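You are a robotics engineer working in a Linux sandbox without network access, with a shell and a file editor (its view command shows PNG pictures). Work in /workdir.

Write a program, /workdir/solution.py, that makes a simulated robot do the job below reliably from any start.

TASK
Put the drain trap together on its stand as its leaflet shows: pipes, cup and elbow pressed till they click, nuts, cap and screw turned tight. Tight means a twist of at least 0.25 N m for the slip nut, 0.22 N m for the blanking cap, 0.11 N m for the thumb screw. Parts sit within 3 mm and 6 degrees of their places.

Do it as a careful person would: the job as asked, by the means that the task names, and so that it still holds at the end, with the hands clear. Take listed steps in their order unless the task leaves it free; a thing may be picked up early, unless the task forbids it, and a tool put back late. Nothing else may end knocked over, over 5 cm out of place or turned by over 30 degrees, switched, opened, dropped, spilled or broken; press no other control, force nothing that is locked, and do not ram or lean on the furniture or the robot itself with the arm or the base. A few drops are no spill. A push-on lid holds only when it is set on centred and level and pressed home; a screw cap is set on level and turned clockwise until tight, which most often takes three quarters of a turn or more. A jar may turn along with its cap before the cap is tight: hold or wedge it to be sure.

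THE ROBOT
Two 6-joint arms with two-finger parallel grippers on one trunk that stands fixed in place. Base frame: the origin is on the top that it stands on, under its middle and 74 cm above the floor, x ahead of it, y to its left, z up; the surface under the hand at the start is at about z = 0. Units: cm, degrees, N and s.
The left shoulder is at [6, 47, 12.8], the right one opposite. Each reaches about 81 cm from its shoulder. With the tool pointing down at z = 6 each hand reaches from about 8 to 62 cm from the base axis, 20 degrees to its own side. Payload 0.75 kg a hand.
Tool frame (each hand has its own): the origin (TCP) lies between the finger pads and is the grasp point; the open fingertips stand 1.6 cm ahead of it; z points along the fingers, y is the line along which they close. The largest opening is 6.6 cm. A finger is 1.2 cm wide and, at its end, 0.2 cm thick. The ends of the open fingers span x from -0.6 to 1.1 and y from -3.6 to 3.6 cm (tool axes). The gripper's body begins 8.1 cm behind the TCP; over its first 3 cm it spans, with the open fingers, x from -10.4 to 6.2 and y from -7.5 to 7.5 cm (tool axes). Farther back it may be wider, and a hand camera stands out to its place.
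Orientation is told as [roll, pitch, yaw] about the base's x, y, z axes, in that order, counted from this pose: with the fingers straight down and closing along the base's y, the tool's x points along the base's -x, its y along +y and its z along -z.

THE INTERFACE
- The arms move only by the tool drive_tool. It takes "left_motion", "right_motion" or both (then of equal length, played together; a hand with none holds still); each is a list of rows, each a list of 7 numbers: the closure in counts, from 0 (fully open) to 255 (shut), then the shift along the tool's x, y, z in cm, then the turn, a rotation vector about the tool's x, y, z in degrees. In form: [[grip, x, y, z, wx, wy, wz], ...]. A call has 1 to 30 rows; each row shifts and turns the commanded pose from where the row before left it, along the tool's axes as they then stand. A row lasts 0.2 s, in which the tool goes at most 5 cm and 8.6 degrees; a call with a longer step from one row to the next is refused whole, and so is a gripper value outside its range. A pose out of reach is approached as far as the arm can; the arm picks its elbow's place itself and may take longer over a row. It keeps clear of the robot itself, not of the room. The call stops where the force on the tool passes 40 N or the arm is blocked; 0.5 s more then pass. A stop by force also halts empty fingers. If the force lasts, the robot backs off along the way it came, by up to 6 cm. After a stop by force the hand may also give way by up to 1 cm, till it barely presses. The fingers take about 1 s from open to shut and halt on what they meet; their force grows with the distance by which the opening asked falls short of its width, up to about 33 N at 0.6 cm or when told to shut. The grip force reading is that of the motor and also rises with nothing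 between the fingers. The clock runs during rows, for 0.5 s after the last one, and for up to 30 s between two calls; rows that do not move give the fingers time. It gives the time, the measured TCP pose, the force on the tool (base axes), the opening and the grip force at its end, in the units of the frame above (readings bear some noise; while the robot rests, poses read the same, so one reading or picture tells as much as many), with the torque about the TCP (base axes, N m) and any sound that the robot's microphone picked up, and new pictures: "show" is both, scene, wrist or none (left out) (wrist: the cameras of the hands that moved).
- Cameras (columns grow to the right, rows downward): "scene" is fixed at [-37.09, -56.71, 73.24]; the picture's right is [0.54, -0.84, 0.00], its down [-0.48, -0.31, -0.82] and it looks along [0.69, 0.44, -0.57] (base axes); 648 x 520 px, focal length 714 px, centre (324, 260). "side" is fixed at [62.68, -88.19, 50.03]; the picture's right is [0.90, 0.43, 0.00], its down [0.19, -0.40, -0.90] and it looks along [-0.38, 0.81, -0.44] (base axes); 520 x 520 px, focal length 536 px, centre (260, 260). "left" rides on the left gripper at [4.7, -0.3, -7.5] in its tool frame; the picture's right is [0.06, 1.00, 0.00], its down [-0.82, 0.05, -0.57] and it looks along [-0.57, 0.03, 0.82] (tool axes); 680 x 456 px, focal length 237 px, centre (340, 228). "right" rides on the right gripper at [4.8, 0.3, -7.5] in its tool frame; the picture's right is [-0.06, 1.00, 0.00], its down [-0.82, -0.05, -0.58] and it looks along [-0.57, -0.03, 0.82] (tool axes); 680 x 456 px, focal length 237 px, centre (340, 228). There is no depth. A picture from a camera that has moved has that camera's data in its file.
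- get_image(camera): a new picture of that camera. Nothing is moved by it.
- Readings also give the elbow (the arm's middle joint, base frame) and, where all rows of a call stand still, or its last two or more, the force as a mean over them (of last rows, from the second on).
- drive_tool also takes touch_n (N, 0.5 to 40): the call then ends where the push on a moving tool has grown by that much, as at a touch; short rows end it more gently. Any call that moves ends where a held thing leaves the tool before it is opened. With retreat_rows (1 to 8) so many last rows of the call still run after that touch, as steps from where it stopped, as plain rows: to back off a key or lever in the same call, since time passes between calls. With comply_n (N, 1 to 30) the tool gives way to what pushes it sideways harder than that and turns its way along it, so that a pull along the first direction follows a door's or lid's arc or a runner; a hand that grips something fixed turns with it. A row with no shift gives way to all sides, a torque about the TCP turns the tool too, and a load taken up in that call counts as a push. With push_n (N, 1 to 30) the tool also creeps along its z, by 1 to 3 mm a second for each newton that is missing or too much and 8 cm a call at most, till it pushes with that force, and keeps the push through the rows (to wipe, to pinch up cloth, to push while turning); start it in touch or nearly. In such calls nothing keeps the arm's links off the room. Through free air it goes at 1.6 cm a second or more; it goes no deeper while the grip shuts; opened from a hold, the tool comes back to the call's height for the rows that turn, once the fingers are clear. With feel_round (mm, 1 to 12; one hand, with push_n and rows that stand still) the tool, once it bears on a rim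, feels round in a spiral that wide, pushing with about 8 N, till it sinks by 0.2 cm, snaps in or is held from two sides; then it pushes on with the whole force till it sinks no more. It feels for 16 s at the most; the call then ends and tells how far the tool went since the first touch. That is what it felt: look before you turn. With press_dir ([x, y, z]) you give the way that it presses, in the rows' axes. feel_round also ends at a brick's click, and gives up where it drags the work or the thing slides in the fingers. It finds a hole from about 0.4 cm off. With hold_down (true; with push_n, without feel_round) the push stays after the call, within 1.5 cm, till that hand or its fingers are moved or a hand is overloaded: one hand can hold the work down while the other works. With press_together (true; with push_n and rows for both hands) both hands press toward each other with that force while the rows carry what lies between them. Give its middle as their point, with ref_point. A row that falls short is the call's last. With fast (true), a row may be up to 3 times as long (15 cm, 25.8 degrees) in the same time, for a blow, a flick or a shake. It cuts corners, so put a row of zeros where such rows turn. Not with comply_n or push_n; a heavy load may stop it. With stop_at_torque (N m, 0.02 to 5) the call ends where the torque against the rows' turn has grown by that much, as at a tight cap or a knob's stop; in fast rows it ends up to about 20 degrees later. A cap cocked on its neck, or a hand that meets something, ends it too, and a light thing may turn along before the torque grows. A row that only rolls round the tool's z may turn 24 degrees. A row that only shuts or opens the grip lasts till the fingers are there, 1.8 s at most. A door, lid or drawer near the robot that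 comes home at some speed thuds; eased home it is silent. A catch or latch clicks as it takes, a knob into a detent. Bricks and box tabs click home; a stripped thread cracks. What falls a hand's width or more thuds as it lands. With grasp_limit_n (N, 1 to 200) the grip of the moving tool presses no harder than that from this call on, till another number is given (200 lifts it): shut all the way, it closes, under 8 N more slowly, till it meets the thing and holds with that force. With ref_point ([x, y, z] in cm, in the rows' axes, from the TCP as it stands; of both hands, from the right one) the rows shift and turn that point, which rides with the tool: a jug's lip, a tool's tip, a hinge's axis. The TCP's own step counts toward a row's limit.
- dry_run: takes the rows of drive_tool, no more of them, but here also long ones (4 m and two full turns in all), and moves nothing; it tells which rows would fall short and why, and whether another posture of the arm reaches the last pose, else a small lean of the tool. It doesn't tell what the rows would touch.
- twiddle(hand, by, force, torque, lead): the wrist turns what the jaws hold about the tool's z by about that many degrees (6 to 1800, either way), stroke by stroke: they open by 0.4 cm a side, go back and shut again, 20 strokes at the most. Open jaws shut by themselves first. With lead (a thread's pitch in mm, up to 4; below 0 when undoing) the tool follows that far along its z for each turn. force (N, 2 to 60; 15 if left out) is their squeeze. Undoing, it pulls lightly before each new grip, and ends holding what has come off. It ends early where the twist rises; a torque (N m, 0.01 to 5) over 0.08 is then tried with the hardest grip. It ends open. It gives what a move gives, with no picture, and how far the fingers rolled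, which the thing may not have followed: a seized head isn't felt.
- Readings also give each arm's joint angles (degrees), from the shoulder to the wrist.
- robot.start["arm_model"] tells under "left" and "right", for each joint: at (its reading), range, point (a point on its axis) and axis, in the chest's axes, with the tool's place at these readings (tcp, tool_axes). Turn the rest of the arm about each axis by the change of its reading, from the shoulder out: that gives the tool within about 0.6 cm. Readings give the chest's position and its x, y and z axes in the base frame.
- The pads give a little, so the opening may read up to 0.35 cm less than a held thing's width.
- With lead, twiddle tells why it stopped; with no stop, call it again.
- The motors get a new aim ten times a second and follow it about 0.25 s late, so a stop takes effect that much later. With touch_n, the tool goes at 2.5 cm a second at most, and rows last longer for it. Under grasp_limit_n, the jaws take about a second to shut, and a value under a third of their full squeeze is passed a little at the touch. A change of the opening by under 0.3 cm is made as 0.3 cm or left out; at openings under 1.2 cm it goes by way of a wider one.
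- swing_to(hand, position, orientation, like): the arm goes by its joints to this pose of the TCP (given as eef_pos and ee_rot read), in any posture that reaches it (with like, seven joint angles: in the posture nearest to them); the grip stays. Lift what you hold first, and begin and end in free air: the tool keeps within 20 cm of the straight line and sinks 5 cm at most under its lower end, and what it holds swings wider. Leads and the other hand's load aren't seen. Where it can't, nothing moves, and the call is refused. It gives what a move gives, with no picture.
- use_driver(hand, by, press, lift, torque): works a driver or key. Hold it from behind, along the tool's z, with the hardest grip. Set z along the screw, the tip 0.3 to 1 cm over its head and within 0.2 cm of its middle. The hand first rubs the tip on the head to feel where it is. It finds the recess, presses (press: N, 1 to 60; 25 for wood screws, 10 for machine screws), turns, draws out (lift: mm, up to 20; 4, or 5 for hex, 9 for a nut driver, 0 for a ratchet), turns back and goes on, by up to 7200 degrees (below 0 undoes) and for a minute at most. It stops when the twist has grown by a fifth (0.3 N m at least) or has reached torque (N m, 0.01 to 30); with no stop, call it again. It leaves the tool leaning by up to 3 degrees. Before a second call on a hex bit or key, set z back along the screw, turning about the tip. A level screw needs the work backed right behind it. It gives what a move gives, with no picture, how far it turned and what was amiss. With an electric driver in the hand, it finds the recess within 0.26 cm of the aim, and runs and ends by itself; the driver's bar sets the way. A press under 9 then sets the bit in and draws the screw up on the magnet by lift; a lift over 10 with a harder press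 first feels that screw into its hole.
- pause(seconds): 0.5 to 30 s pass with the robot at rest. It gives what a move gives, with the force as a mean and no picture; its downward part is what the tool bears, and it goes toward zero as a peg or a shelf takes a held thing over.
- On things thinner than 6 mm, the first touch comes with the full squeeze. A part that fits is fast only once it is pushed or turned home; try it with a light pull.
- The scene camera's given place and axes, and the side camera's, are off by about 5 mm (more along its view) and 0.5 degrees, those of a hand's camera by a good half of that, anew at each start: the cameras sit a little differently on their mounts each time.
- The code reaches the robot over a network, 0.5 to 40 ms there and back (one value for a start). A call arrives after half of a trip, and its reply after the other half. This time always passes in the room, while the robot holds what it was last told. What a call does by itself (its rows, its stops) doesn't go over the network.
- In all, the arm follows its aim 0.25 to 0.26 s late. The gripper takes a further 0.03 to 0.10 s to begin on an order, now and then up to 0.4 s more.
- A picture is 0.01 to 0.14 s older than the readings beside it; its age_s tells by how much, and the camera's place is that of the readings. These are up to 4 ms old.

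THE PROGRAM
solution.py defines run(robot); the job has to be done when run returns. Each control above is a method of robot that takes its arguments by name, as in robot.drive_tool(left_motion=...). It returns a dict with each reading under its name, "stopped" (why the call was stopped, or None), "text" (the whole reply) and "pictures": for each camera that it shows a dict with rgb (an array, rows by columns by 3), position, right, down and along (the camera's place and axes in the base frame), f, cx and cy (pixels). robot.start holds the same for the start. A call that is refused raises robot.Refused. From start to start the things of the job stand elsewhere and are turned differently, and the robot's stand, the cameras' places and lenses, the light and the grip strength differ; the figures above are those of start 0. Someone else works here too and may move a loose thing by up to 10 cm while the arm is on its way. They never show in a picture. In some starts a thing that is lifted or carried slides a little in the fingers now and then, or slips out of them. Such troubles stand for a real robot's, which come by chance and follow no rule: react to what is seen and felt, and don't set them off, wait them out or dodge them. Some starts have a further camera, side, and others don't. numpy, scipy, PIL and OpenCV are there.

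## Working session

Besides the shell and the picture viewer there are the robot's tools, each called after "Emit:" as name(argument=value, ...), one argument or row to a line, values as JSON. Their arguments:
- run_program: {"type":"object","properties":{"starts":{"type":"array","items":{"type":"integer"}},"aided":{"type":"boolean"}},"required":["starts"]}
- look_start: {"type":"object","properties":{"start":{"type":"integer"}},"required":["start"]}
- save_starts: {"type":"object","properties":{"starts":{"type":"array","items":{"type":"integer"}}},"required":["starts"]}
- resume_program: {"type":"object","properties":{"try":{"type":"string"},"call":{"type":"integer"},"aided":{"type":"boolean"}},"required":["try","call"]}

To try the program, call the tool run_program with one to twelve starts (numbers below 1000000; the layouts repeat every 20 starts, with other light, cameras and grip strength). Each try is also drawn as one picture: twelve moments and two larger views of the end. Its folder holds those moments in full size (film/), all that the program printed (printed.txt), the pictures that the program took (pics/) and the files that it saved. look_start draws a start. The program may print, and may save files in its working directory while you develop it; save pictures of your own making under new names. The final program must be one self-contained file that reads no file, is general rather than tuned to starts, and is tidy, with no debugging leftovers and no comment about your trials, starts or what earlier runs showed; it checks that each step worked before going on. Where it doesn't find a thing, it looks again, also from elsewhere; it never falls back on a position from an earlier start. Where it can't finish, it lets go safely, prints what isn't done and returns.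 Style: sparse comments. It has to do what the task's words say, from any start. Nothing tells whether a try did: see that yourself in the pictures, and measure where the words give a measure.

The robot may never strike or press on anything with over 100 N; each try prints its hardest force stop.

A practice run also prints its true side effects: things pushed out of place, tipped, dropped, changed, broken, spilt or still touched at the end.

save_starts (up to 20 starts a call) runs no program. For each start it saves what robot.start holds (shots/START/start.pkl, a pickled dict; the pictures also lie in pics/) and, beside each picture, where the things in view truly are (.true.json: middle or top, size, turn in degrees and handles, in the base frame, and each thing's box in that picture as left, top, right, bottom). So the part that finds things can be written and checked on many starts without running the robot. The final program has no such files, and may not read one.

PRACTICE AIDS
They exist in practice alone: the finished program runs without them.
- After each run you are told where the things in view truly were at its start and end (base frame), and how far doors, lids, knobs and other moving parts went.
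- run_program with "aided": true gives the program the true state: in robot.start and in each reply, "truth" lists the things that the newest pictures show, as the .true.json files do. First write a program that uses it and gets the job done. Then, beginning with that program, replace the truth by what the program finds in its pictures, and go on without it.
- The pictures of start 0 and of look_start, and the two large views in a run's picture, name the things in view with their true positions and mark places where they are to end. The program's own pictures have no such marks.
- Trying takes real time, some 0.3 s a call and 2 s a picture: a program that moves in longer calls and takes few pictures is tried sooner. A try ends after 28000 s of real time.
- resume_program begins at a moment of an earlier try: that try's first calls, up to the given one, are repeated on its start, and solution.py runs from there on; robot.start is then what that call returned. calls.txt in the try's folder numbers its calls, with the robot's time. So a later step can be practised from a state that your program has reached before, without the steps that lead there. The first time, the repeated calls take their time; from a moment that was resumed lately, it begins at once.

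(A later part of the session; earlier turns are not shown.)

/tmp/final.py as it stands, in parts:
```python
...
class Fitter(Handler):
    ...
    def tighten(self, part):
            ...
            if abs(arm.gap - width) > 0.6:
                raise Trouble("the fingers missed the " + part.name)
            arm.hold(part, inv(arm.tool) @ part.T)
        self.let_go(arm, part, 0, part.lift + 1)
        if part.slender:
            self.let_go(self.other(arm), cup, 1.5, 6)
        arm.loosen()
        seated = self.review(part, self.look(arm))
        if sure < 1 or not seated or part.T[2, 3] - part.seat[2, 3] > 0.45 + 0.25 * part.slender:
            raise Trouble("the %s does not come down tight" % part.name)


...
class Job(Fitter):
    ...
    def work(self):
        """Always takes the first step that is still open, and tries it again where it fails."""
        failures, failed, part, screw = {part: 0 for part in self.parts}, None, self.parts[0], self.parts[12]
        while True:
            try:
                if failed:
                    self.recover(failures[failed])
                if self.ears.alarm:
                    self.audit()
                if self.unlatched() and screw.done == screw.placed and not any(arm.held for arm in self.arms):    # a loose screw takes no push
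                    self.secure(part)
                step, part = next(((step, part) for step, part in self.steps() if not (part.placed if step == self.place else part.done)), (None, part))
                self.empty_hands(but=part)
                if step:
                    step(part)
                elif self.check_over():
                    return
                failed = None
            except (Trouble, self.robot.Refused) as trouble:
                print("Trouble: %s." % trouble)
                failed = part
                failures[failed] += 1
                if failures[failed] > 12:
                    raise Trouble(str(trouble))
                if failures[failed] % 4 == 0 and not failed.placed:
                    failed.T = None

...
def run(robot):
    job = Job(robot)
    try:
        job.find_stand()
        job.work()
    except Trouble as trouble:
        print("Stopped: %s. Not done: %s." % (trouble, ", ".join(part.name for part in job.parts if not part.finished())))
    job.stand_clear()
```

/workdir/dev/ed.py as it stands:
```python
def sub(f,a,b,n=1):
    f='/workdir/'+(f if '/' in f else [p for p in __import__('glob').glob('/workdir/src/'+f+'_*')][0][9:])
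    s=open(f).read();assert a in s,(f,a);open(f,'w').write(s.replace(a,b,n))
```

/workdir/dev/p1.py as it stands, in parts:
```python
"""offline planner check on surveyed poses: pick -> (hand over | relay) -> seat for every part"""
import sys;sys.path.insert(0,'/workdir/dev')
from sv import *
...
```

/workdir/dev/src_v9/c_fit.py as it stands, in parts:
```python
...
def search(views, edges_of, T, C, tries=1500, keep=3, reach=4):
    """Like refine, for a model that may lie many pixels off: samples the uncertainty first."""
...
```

```bash
cd /workdir; cat > /tmp/mv.py <<'E'
import sys,pickle,numpy as np
np.set_printoptions(precision=2,suppress=True,linewidth=200)
def load(p):
    f=open(p,'rb');o=[]
    while 1:
        try:o.append(pickle.load(f))
        except Exception:return o
run,a,b=sys.argv[1],int(sys.argv[2]),int(sys.argv[3]);D=np.pi/180
M={m['n']+1:m for m in load(f'/workdir/runs/{run}/moves.pkl')}
for c in load(f'/workdir/runs/{run}/calls.pkl'):
    if a<=c['n']<=b:
        m=M.get(c['n'])
        print(c['n'],c['h'][0],c['rows'],c['eef_pos'],c['wrist_force'],c['finger_gap'],*(('q',(m['q1']/D).round(1),'err',((m['q1']-m['path'][-1])/D).round(1),'slack',(m['slack']/D).round(1)[:3]) if m else ()))
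E
python3 /tmp/mv.py 043_start55 1120 1129;python3 /tmp/mv.py 043_start55 1151 1157; echo; python3 /tmp/mv.py 043_start45 975 980; python3 /tmp/mv.py 043_start45 1002 1011
```

```text
1120 r 3 [33.15, -4.51, 23.01] [-6.2, -14.4, -3.8] 1.52
1121 r 3 [33.15, -4.52, 23.03] [-0.1, 0.6, -0.7] 1.48
1122 r 2 [33.15, -4.44, 23.36] [7.6, 14.0, 6.1] 2.58
1123 r 5 [33.07, -4.52, 23.74] [-2.5, -2.3, -4.8] 2.58
1125 r 3 [32.59, -4.26, 23.31] [3.8, 5.0, 0.6] 2.58 q [  58.9   33.4   39.7   -2.   106.5 -150.7] err [ 0.1 -0.8  0.9  0.1 -0.7 -0.4] slack [0. 0. 0.]
1126 r 3 [32.59, -4.41, 23.99] [-6.5, -9.8, -6.6] 2.58 q [  58.9   33.5   38.2   -2.3  107.7 -150.7] err [ 0.1 -0.7 -0.6 -0.1  0.5 -0.4] slack [-0.   0.  -0.6]
1127 r 3 [32.69, -4.33, 23.73] [0.1, -0.3, 1.0] 2.58 q [  58.7   33.6   38.6   -2.   107.2 -150.4] err [-0.1 -0.7 -0.2  0.2 -0.1 -0. ] slack [-0.   0.3 -0.2]
1128 r 3 [32.73, -4.33, 23.97] [8.2, 13.3, 7.3] 2.58
1129 r 2 [32.77, -4.39, 24.03] [1.2, 1.9, -0.5] 0.0
1151 r 6 [32.55, -4.3, 25.02] [-3.2, -6.8, -3.1] 3.0 q [  59.    33.9   35.5   -2.2  109.1 -150.4] err [-0.   0.   0.7  0.1 -0.1 -0. ] slack [-0.   0.2  0. ]
1152 r 3 [32.68, -4.23, 25.54] [1.5, 2.5, 1.8] 3.0 q [  58.9   34.2   33.8   -2.4  109.7 -150.4] err [-0.   0.4 -1.  -0.1  0.5 -0. ] slack [-0.   0.2 -0.5]
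1154 r 5 [32.69, -4.16, 22.85] [9.0, 14.9, 7.6] 3.0 q [  58.9   33.9   39.7   -2.1  106.3 -150.2] err [ 0.1 -0.3  0.7  0.2 -0.8  0.2] slack [-0.   0.2  0.2]
1155 r 3 [32.78, -4.31, 22.83] [-8.1, -13.6, -7.5] 3.0 q [  58.8   34.4   39.    -2.3  107.2 -150.3] err [-0.   0.2 -0.  -0.1  0.1  0.1] slack [-0.1  0.3 -0.3]
1156 r 3 [32.8, -4.23, 23.3] [9.2, 14.4, 6.6] 3.0 q [  58.8   33.9   38.8   -2.3  106.9 -150.7] err [-0.  -0.2 -0.2 -0.  -0.2 -0.2] slack [-0.1  0.2 -0.3]
1157 r 3 [32.66, -4.38, 22.47] [-5.7, -8.7, -4.5] 3.0 q [  58.8   35.    38.5   -2.1  108.2 -150.4] err [-0.   0.9 -0.5  0.1  1.   0. ] slack [-0.1  0.3 -0.3]

975 l 6 [32.15, 1.11, 25.27] [-2.0, 4.0, -1.6] 3.06 q [ -60.    34.    35.2   -0.9  101.9 -150.1] err [-0.1  0.6 -0.7  0.1  0.4 -0.3] slack [ 0.  -0.3  0.4]
977 l 5 [32.02, 1.1, 23.62] [-3.3, 3.3, -0.7] 3.06 q [ -60.    35.9   35.    -1.2  103.4 -149.7] err [-0.  -0.1 -0.7 -0.1  0.2  0.2] slack [ 0.  -0.6  0.7]
978 l 3 [32.23, 1.12, 23.2] [1.8, -3.7, 5.2] 3.06 q [ -60.    36.    35.5   -0.8  102.9 -149.9] err [ 0.   0.1 -0.1  0.3 -0.3  0.1] slack [ 0.  -0.6  0.7]
979 l 3 [32.08, 1.35, 22.84] [6.9, -12.4, 6.2] 3.06 q [ -59.9   35.8   36.6   -1.   103.  -149.9] err [ 0.1 -0.1  0.9  0.  -0.2  0. ] slack [ 0.  -0.6  0.7]
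980 l 3 [32.07, 1.08, 23.74] [-7.2, 13.2, -6.2] 3.06 q [ -60.    36.1   34.2   -1.   103.8 -150.1] err [-0.1  0.2 -1.4 -0.   0.6 -0.2] slack [ 0.  -0.6  0. ]
1002 l 5 [32.41, 1.21, 25.81] [-7.9, 12.3, -7.1] 3.06 q [ -59.6   34.3   33.6   -1.2  102.8 -149.6] err [ 0.2  0.8 -1.9 -0.1  1.   0. ] slack [-0.  -0.3  0.3]
1003 l 3 [32.49, 1.11, 25.89] [8.0, -12.7, 6.1] 3.06 q [ -59.7   34.3   33.4   -0.8  102.5 -149.6] err [ 0.1  0.8 -2.1  0.2  0.7  0.1] slack [-0.1 -0.6  0.7]
1004 l 3 [32.38, 1.09, 25.89] [9.3, -14.0, 8.0] 3.06 q [ -59.8   33.8   34.4   -0.8  101.8 -149.7] err [-0.1  0.3 -1.1  0.2  0.  -0. ] slack [-0.2 -0.7  0.7]
1006 l 5 [32.2, 0.95, 23.26] [2.5, -5.3, 3.0] 3.06 q [ -59.9   37.2   33.3   -1.3  104.3 -149.6] err [-0.1  0.7 -1.4 -0.2  0.6  0.1] slack [-0.2 -0.7  0.7]
1007 l 3 [32.31, 0.98, 23.66] [7.0, -12.6, 3.9] 3.06 q [ -59.8   36.8   33.1   -1.1  104.1 -149.8] err [-0.   0.4 -1.6 -0.   0.4 -0.1] slack [-0.2 -0.7  0.7]
1008 l 3 [32.31, 0.99, 23.6] [7.3, -15.2, 6.1] 3.06 q [ -59.9   36.6   33.7   -1.   103.7 -149.8] err [-0.   0.2 -1.   0.   0.1 -0.1] slack [-0.2 -0.7  0.7]
1009 l 3 [32.28, 1.06, 23.68] [-1.9, 3.4, -3.6] 3.06 q [ -59.8   36.6   33.5   -1.1  104.  -149.8] err [-0.   0.2 -1.2  0.   0.4 -0. ] slack [-0.1 -0.7  0.7]
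1010 l 3 [32.31, 0.99, 24.4] [-3.3, 6.7, -4.6] 3.06
1011 l 2 [32.35, 0.99, 24.74] [-6.1, 11.5, -7.3] 0.0
```

```bash
cd /workdir/runs; cat > /tmp/turns.py <<'E'
import glob,re,numpy as np
for f in sorted(glob.glob('04[23]_start*/log.txt')):
    L=open(f).read().split('\n');out=[];puts={};tot=None
    for l in L:
        m=re.search(r'TRUE (put|!stroke|turning|tight) (slip nut|blanking cap|thumb screw) \[(.*?)\] tilt (\d+) yaw (\S+)',l)
        p=re.search(r'piece (\S+)',l)
        if p: piece=float(p.group(1))
        if 'snug' in l and tot is not None: marks.append('%.0f%s'%(tot,'c' if float(l.replace(']','').split()[-1])<.12 else ''))
        if not m: continue
        k,name,c,_,yaw=m.groups();c=list(map(float,c.split()));key=(name,c[1]<-3);yaw=float(yaw)
        if k=='put': puts[key]=(yaw,c[2]);continue
        if key not in puts: continue
        if tot is None: last,z0=puts[key];tot=0;marks=[]
        exp=piece if k=='!stroke' else 0
        d=(last-yaw-exp+180)%360-180+exp;tot+=d;last=yaw
        if k=='tight': out.append('%s z%.1f %s>%.0f'%(name.split()[-1],z0,','.join(marks),tot));tot=None;del puts[key]
    print(f[2:11],' | '.join(out))
E
python3 /tmp/turns.py
```

```text
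2_start10 cap z10.3 1087>1088 | nut z11.8 1082>1086 | nut z11.8 1101>1102 | screw z20.7 1105>1111
2_start2/ cap z10.3 1076>1084 | nut z11.8 1071,1085>1086 | nut z11.8 1084>1087 | screw z20.6 1089,1091>1093
2_start41 cap z10.3 1087>1089 | nut z11.8 1087>1088 | nut z11.8 1084c>1093 | screw z20.7 1085>1096
2_start44 cap z10.3 1087>1089 | nut z11.8 1084>1086 | nut z11.8 1099>1101 | screw z20.6 1099>1110
2_start45 cap z10.3 1101>1105 | nut z11.8 1099>1102 | nut z11.8 1099>1103
2_start46 cap z10.3 1086>1088 | nut z11.8 1101>1102 | nut z11.8 1066c>1075 | screw z20.6 1094>1100
2_start48 cap z10.3 1106>1106 | nut z11.8 1082>1086 | nut z11.8 1084>1086 | screw z20.6 1088>1100
2_start49 cap z10.3 1088>1089 | nut z11.8 1099>1102 | nut z11.8 1085>1086 | screw z20.6 1087>1097
2_start51 cap z10.3 1103>1104 | nut z11.8 1083>1087 | nut z11.8 1098>1103 | screw z20.7 1090>1100
2_start52 cap z10.3 1087>1089 | nut z11.8 1083>1086 | nut z11.8 1098>1100 | screw z20.6 1086>1099
2_start58 cap z10.3 1101>1104 | nut z11.8 1100>1102 | nut z11.8 1094>1101 | screw z20.6 1087>1096
2_start59 cap z10.3 1087>1088 | nut z11.8 1099>1101 | nut z11.8 1099>1102 | screw z20.6 1099c>1104
3_start40 cap z10.3 1102>1104 | nut z11.8 1083>1086 | nut z11.8 1083>1086 | screw z20.6 1100>1114
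3_start43 cap z10.3 1100,1103>1104 | nut z11.8 1065c,1076>1078 | nut z11.8 1103>1104 | screw z20.6 1091,1096>1099
3_start45 cap z10.3 1080>1081 | nut z11.8 1080>1080 | nut z11.8 1087>1087 | screw z20.6 1085,1097>1105
3_start47 cap z10.5 1177>1179 | nut z11.8 1099>1101 | nut z11.8 1085>1086 | screw z20.6 1094c,1098>1099
3_start50 cap z10.3 1087>1089 | nut z11.8 1084>1087 | nut z11.8 1084>1085 | screw z20.8 1090,1098>1100
3_start53 cap z10.3 1166>1169 | nut z11.8 1099>1101 | nut z11.8 1103>1104 | screw z20.6 1092>1099
3_start54 cap z10.3 1087>1089 | nut z11.8 804,1099>1102 | nut z11.8 1100>1102 | screw z20.6 1089,1099>1101
3_start55 cap z10.3 1100>1104 | nut z11.8 1085>1086 | nut z11.8 1088>1088 | screw z20.7 1038c,1041>1050
3_start56 cap z10.3 1085,1091>1091 | nut z11.8 1086>1089 | nut z11.8 1098>1102 | screw z20.6 1089>1099
3_start57 cap z10.3 1100>1105 | nut z11.8 1084>1086 | nut z11.8 1097>1101 | screw z20.7 1101,1114c,1118>1120
3_start65 cap z10.3 1099>1103 | nut z11.8 1085>1086 | nut z11.8 1102>1102 | screw z20.7 1098>1099
3_start85 cap z10.3 1099>1105 | nut z11.8 1084>1086 | nut z11.8 1084>1087 | screw z20.6 1090>1099
```

```bash
cd /workdir; cat > /tmp/e3.py <<'E'
import sys;sys.path.insert(0,'/workdir/dev')
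from ed import *
sub('l','part.T[2, 3] - part.seat[2, 3] > 0.45 + 0.25 * part.slender','part.T[2, 3] - part.seat[2, 3] > 0.55 + 0.3 * part.slender')
sub('m','if failures[failed] > 12:','if failures[failed] > 16:')
sub('m','''            except (Trouble, self.robot.Refused) as trouble:
                print("Trouble''','''            except (Trouble, self.robot.Refused, np.linalg.LinAlgError) as trouble:
                print("Trouble''')
sub('m','''        job.work()
''','''        job.work()
        print("The trap is put together.")
''')
E
python3 /tmp/e3.py; python3 dev/final.py /tmp/final.py; awk 'length>148{print FILENAME":"FNR": "$0}' src/*.py | grep -v "note(" ; grep -n "#" /tmp/final.py | cut -c1-170
```

```text
unused in edges {'eye'}
never used: ['__init__', 'run']
2322 lines, longest 173
src/f_parts.py:30: PEGGED = [(name, pose((-3.5, y, z))) for name, y, z in (("branch washer", -20, 2.0), ("pipe seal", 28, 2.1), ("pipe seal", -28, 2.1), ("waste gasket", 20, 2.0))]
src/f_parts.py:116:              Part("long pipe", "white", "push", pipe(8.2), [(z, 3.2, 0.6) for z in (6.0, 4.6, 3.0, 1.4)] + [(z, 3.2, 1.15) for z in (5.6, 1.6)], INLET - 2 * EZ, 3.0),
src/f_parts.py:117:              Part("short pipe", "grey", "push", pipe(6.2), [(z, 3.2, 0.6) for z in (4.0, 2.7, 1.2)] + [(z, 3.2, 1.15) for z in (3.9, 1.2)], OUTLET - 2 * EZ, 3.0),
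src/f_parts.py:120:              *[Part("slip nut", "white", "thread", nut, [(1.1, 5.1, 0.8), (1.3, 5.1, 1.1)], mouth - 1.1 * EZ, length + 0.1, length - 4.5, 0.25) for mouth, length in stacks],
src/f_parts.py:125:              Part("thumb screw", "brass", "thread", screw, [(3.4, 1.74, 0.9), (3.4, 1.74, 1.2), (1.8, 1.2, 1.25)], INLET + 7.35 * EZ, 2.1, 0.6, 0.11),
src/i_find.py:46:     ranked = [(norm(view.eye - point) * (1 + 2.5 * (1 - shows(view, P, solids).mean())), k) for k, view in enumerate(views) if shows(view, P[6:7], solids)[0]]
src/i_find.py:206:         if apart(A, B)[0] < 1.2 or (parts[i].shapes[0].distance(apply(inv(table[i][j].T @ parts[i].shapes[0].at) @ B, parts[k].skin)) < 0).mean() > 0.15:
src/i_find.py:276:                     columns.append({name: locate(part, near, guesses(part, near[0], P[:2])[:8], scene) for name, part in kinds.items() if family(part) == colour})
src/j_plan.py:37:         G = np.array([F @ pose((0, 0, 0.5 * abs(math.sin(tilt)) * bool(part.sink)), DOWN @ turns(1, tilt)) @ pose((0.11 * (0.1 - depth) - 0.12, 0, -depth))
src/j_plan.py:117:         places[:, :3, :3] = turns(2, cell.rng.uniform(-4, 4, count)) @ turns(1, np.arccos(cell.rng.uniform(0, 1, count))) @ turns(2, cell.rng.uniform(-4, 4, count)) @ DOWN
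src/j_plan.py:136:                 if total[n] < best[0] and cell.free(taker, taker.inverse(tools[n][None] @ pose((0, 0, -6))), cell.arm_solids(giver, giver.inverse(places[n])))[0] > 1:
src/j_plan.py:162:         cost += rate(cell, arm, shifted(tools, 3 * EZ), width, solids, np.isfinite(cost)) + 3 * drop + 8 * lean + 2 * np.maximum(tools[:, 2, 2] + 0.7, 0)
src/k_handle.py:97:             starts = [twist(np.r_[-back * R[:, 2], turn * DEG * R[:, 1]], apply(arm.tool, 0.9 * EZ)) @ T for turn in range(-40, 41, 20) for back in (0, 1.2)]
src/l_fit.py:42:         cost = [extra + 6 * apart(T, seat @ inv(part.in_hand))[1] for T, extra in options] + 3 * np.exp(-self.free(arm, joints, self.obstacles(arm)) / 0.7)
src/l_fit.py:195:         fit.seen = fit.count > 20 and (fit.score > 0.3 and fit.merit > 2 or fit.score > 0.45 and part.colour not in VIVID and (covered or fit.merit > -4))
src/l_fit.py:209:             if fit.seen and (part.name == "pipe seal" or norm(off[:2]) < 0.5 + 0.2 * bool(part.sink) and -0.65 < off[2] < high and tilt < (25 if part.torque else 10) * DEG):
src/l_fit.py:366:         part.T, opening = shifted(part.seat, np.clip(part.T[:3, 3] - part.seat[:3, 3], (-play, -play, 0), (play, play, rise))), min(width + 1.3, OPEN)
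src/m_job.py:114:                 step, part = next(((step, part) for step, part in self.steps() if not (part.placed if step == self.place else part.done)), (None, part))
25:# ---------------------------------------------------------------- geometry
108:# ---------------------------------------------------------------- shapes
284:# ---------------------------------------------------------------- pictures and edge fitting
470:# ---------------------------------------------------------------- the hand
472:# Points of one finger in tool axes, with y counted outward from its gripping face.
503:# Sections of a finger: z, least and most x, least and most y.
527:# ---------------------------------------------------------------- arm kinematics
587:# ---------------------------------------------------------------- the stand and the parts
724:# ---------------------------------------------------------------- one arm
727:SAG = np.array([0, 0.028, 0.0134, 0.036, 0.0187, 0]) * DEG      # for each cm of the hand's lever
728:STIFFNESS = np.array([4300, 26500, 22700, 1000, 3700, 1000])    # N cm / rad
768:        # joint zeros, the shoulder's place, and a lasting and a passing error of the tool
992:# ---------------------------------------------------------------- both arms in the room
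1172:# ---------------------------------------------------------------- finding loose parts
1455:# ---------------------------------------------------------------- choosing grips
1552:                if part.sink and part.T[2, 3] > 1.7:    # on its peg a ring rocks, except where the bar bears it
1622:# ---------------------------------------------------------------- taking, passing and carrying parts
1798:# ---------------------------------------------------------------- fitting parts
1881:            drift = np.clip(drift + 0.7 * (foot - place[:3, 3]) * [1, 1, 0], -0.3, 0.3)    # friction takes the way down off its line
1979:        covered = part is self.parts[8] and self.parts[10].placed    # the gasket hides the cup's colour
2176:# ---------------------------------------------------------------- the job
2285:                if self.unlatched() and screw.done == screw.placed and not any(arm.held for arm in self.arms):    # a loose screw takes no push
```

```bash
cd /workdir; ls; ls src dev; wc -l src/*; cat dev/final.py; cat dev/mk.sh
```

```text
dev
pics
runs
shots
show_true.py
solution.py
src
start0
v
dev:
c1.py
cal.pkl
cal2.py
ck.py
d1.py
d2.py
d3.py
d4.py
d5.py
d6.py
d7.py
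dr.py
dr2.py
dv.py
e1.py
e2.py
e3.py
e4.py
e5.py
ed.py
el.py
final.py
fing.py
fing2.py
g1.py
h1.py
harness.py
kin.py
kp.py
lg.sh
lib0.py
lim.py
m1.py
mk.sh
mock.py
mock2.py
mont.py
mv.py
mv2.py
mvs.py
o1.py
o2.py
o3.py
p1.py
p2.py
p3.py
pp.py
reach_test.py
sing.py
sing2.py
small.py
src_v1
src_v2
src_v3
src_v4
src_v5
src_v6
src_v7
src_v8
src_v8pre
src_v9
st2.py
standviews.pkl
steady_test.py
stiff.py
sv.py
t1.py
tl.py
tr.py
views.pkl
w1.py
w2.py
w3.py
w4.py
w5.py
w6.py
wm.py
x1.py
x10.py
x11.py
x12.py
x2.py
x3.py
x4.py
x5.py
x6.py
x7.py
x8.py
x9.py

src:
a_geom.py
b_shapes.py
c_fit.py
d_hand.py
e_kin.py
f_parts.py
g_arm.py
h_cell.py
i_find.py
j_plan.py
k_handle.py
l_fit.py
m_job.py
   109 src/a_geom.py
   176 src/b_shapes.py
   186 src/c_fit.py
    57 src/d_hand.py
    60 src/e_kin.py
   137 src/f_parts.py
   268 src/g_arm.py
   181 src/h_cell.py
   286 src/i_find.py
   168 src/j_plan.py
   184 src/k_handle.py
   401 src/l_fit.py
   151 src/m_job.py
  2364 total
"""builds the tidy solution from src"""
import glob,re,ast,sys
s=''.join(open(f).read() for f in sorted(glob.glob('/workdir/src/[a-y]_*.py')))
s=re.sub(r'def note\(.*?\n\n\n','',s,count=1,flags=re.S)
s=''.join(l for l in s.splitlines(True) if not l.strip().startswith('note(') and not l.rstrip().endswith('# dev'))
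s=s.replace('        reply = arm.fingers(0, squeeze)\n','        arm.fingers(0, squeeze)\n')
t=ast.parse(s)
assert 'note(' not in s
for f in ast.walk(t):
    if isinstance(f,ast.FunctionDef):
        st={n.id for n in ast.walk(f) if isinstance(n,ast.Name) and isinstance(n.ctx,ast.Store)}|{a.arg for a in f.args.args}
        ld={n.id for n in ast.walk(f) if isinstance(n,ast.Name) and isinstance(n.ctx,ast.Load)}
        if st-ld-{'_','self'}: print('unused in',f.name,st-ld-{'_','self'})
names=[n.id for n in ast.walk(t) if isinstance(n,ast.Name) and isinstance(n.ctx,ast.Load)]+[n.attr for n in ast.walk(t) if isinstance(n,ast.Attribute) and isinstance(n.ctx,ast.Load)]
defs=[n.name for n in ast.walk(t) if isinstance(n,(ast.FunctionDef,ast.ClassDef))]+[n.attr for n in ast.walk(t) if isinstance(n,ast.Attribute) and isinstance(n.ctx,ast.Store)]
defs+=[n.id for b in t.body if isinstance(b,ast.Assign) for n in ast.walk(b) if isinstance(n,ast.Name) and isinstance(n.ctx,ast.Store)]
defs+=[(a.asname or a.name) for b in t.body if isinstance(b,(ast.Import,ast.ImportFrom)) for a in b.names]
print('never used:',sorted(set(defs)-set(names)))
print(len(s.splitlines()),'lines, longest',max(map(len,s.splitlines())))
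open(sys.argv[1] if len(sys.argv)>1 else '/workdir/solution.py','w').write(s)
#!/bin/bash
# mk.sh NAME [run tag]
cd /workdir; { cat src/[a-y]_*.py dev/harness.py; if [ -n "$2" ]; then echo "RESUME=('$2','$3')"; else echo "RESUME=None"; fi; cat dev/$1.py; } > solution.py; python3 -c "compile(open('solution.py').read(),'s','exec')"
if [ -n "$2" ]; then grep "checkpoint $3 " runs/$2/log.txt; fi
```

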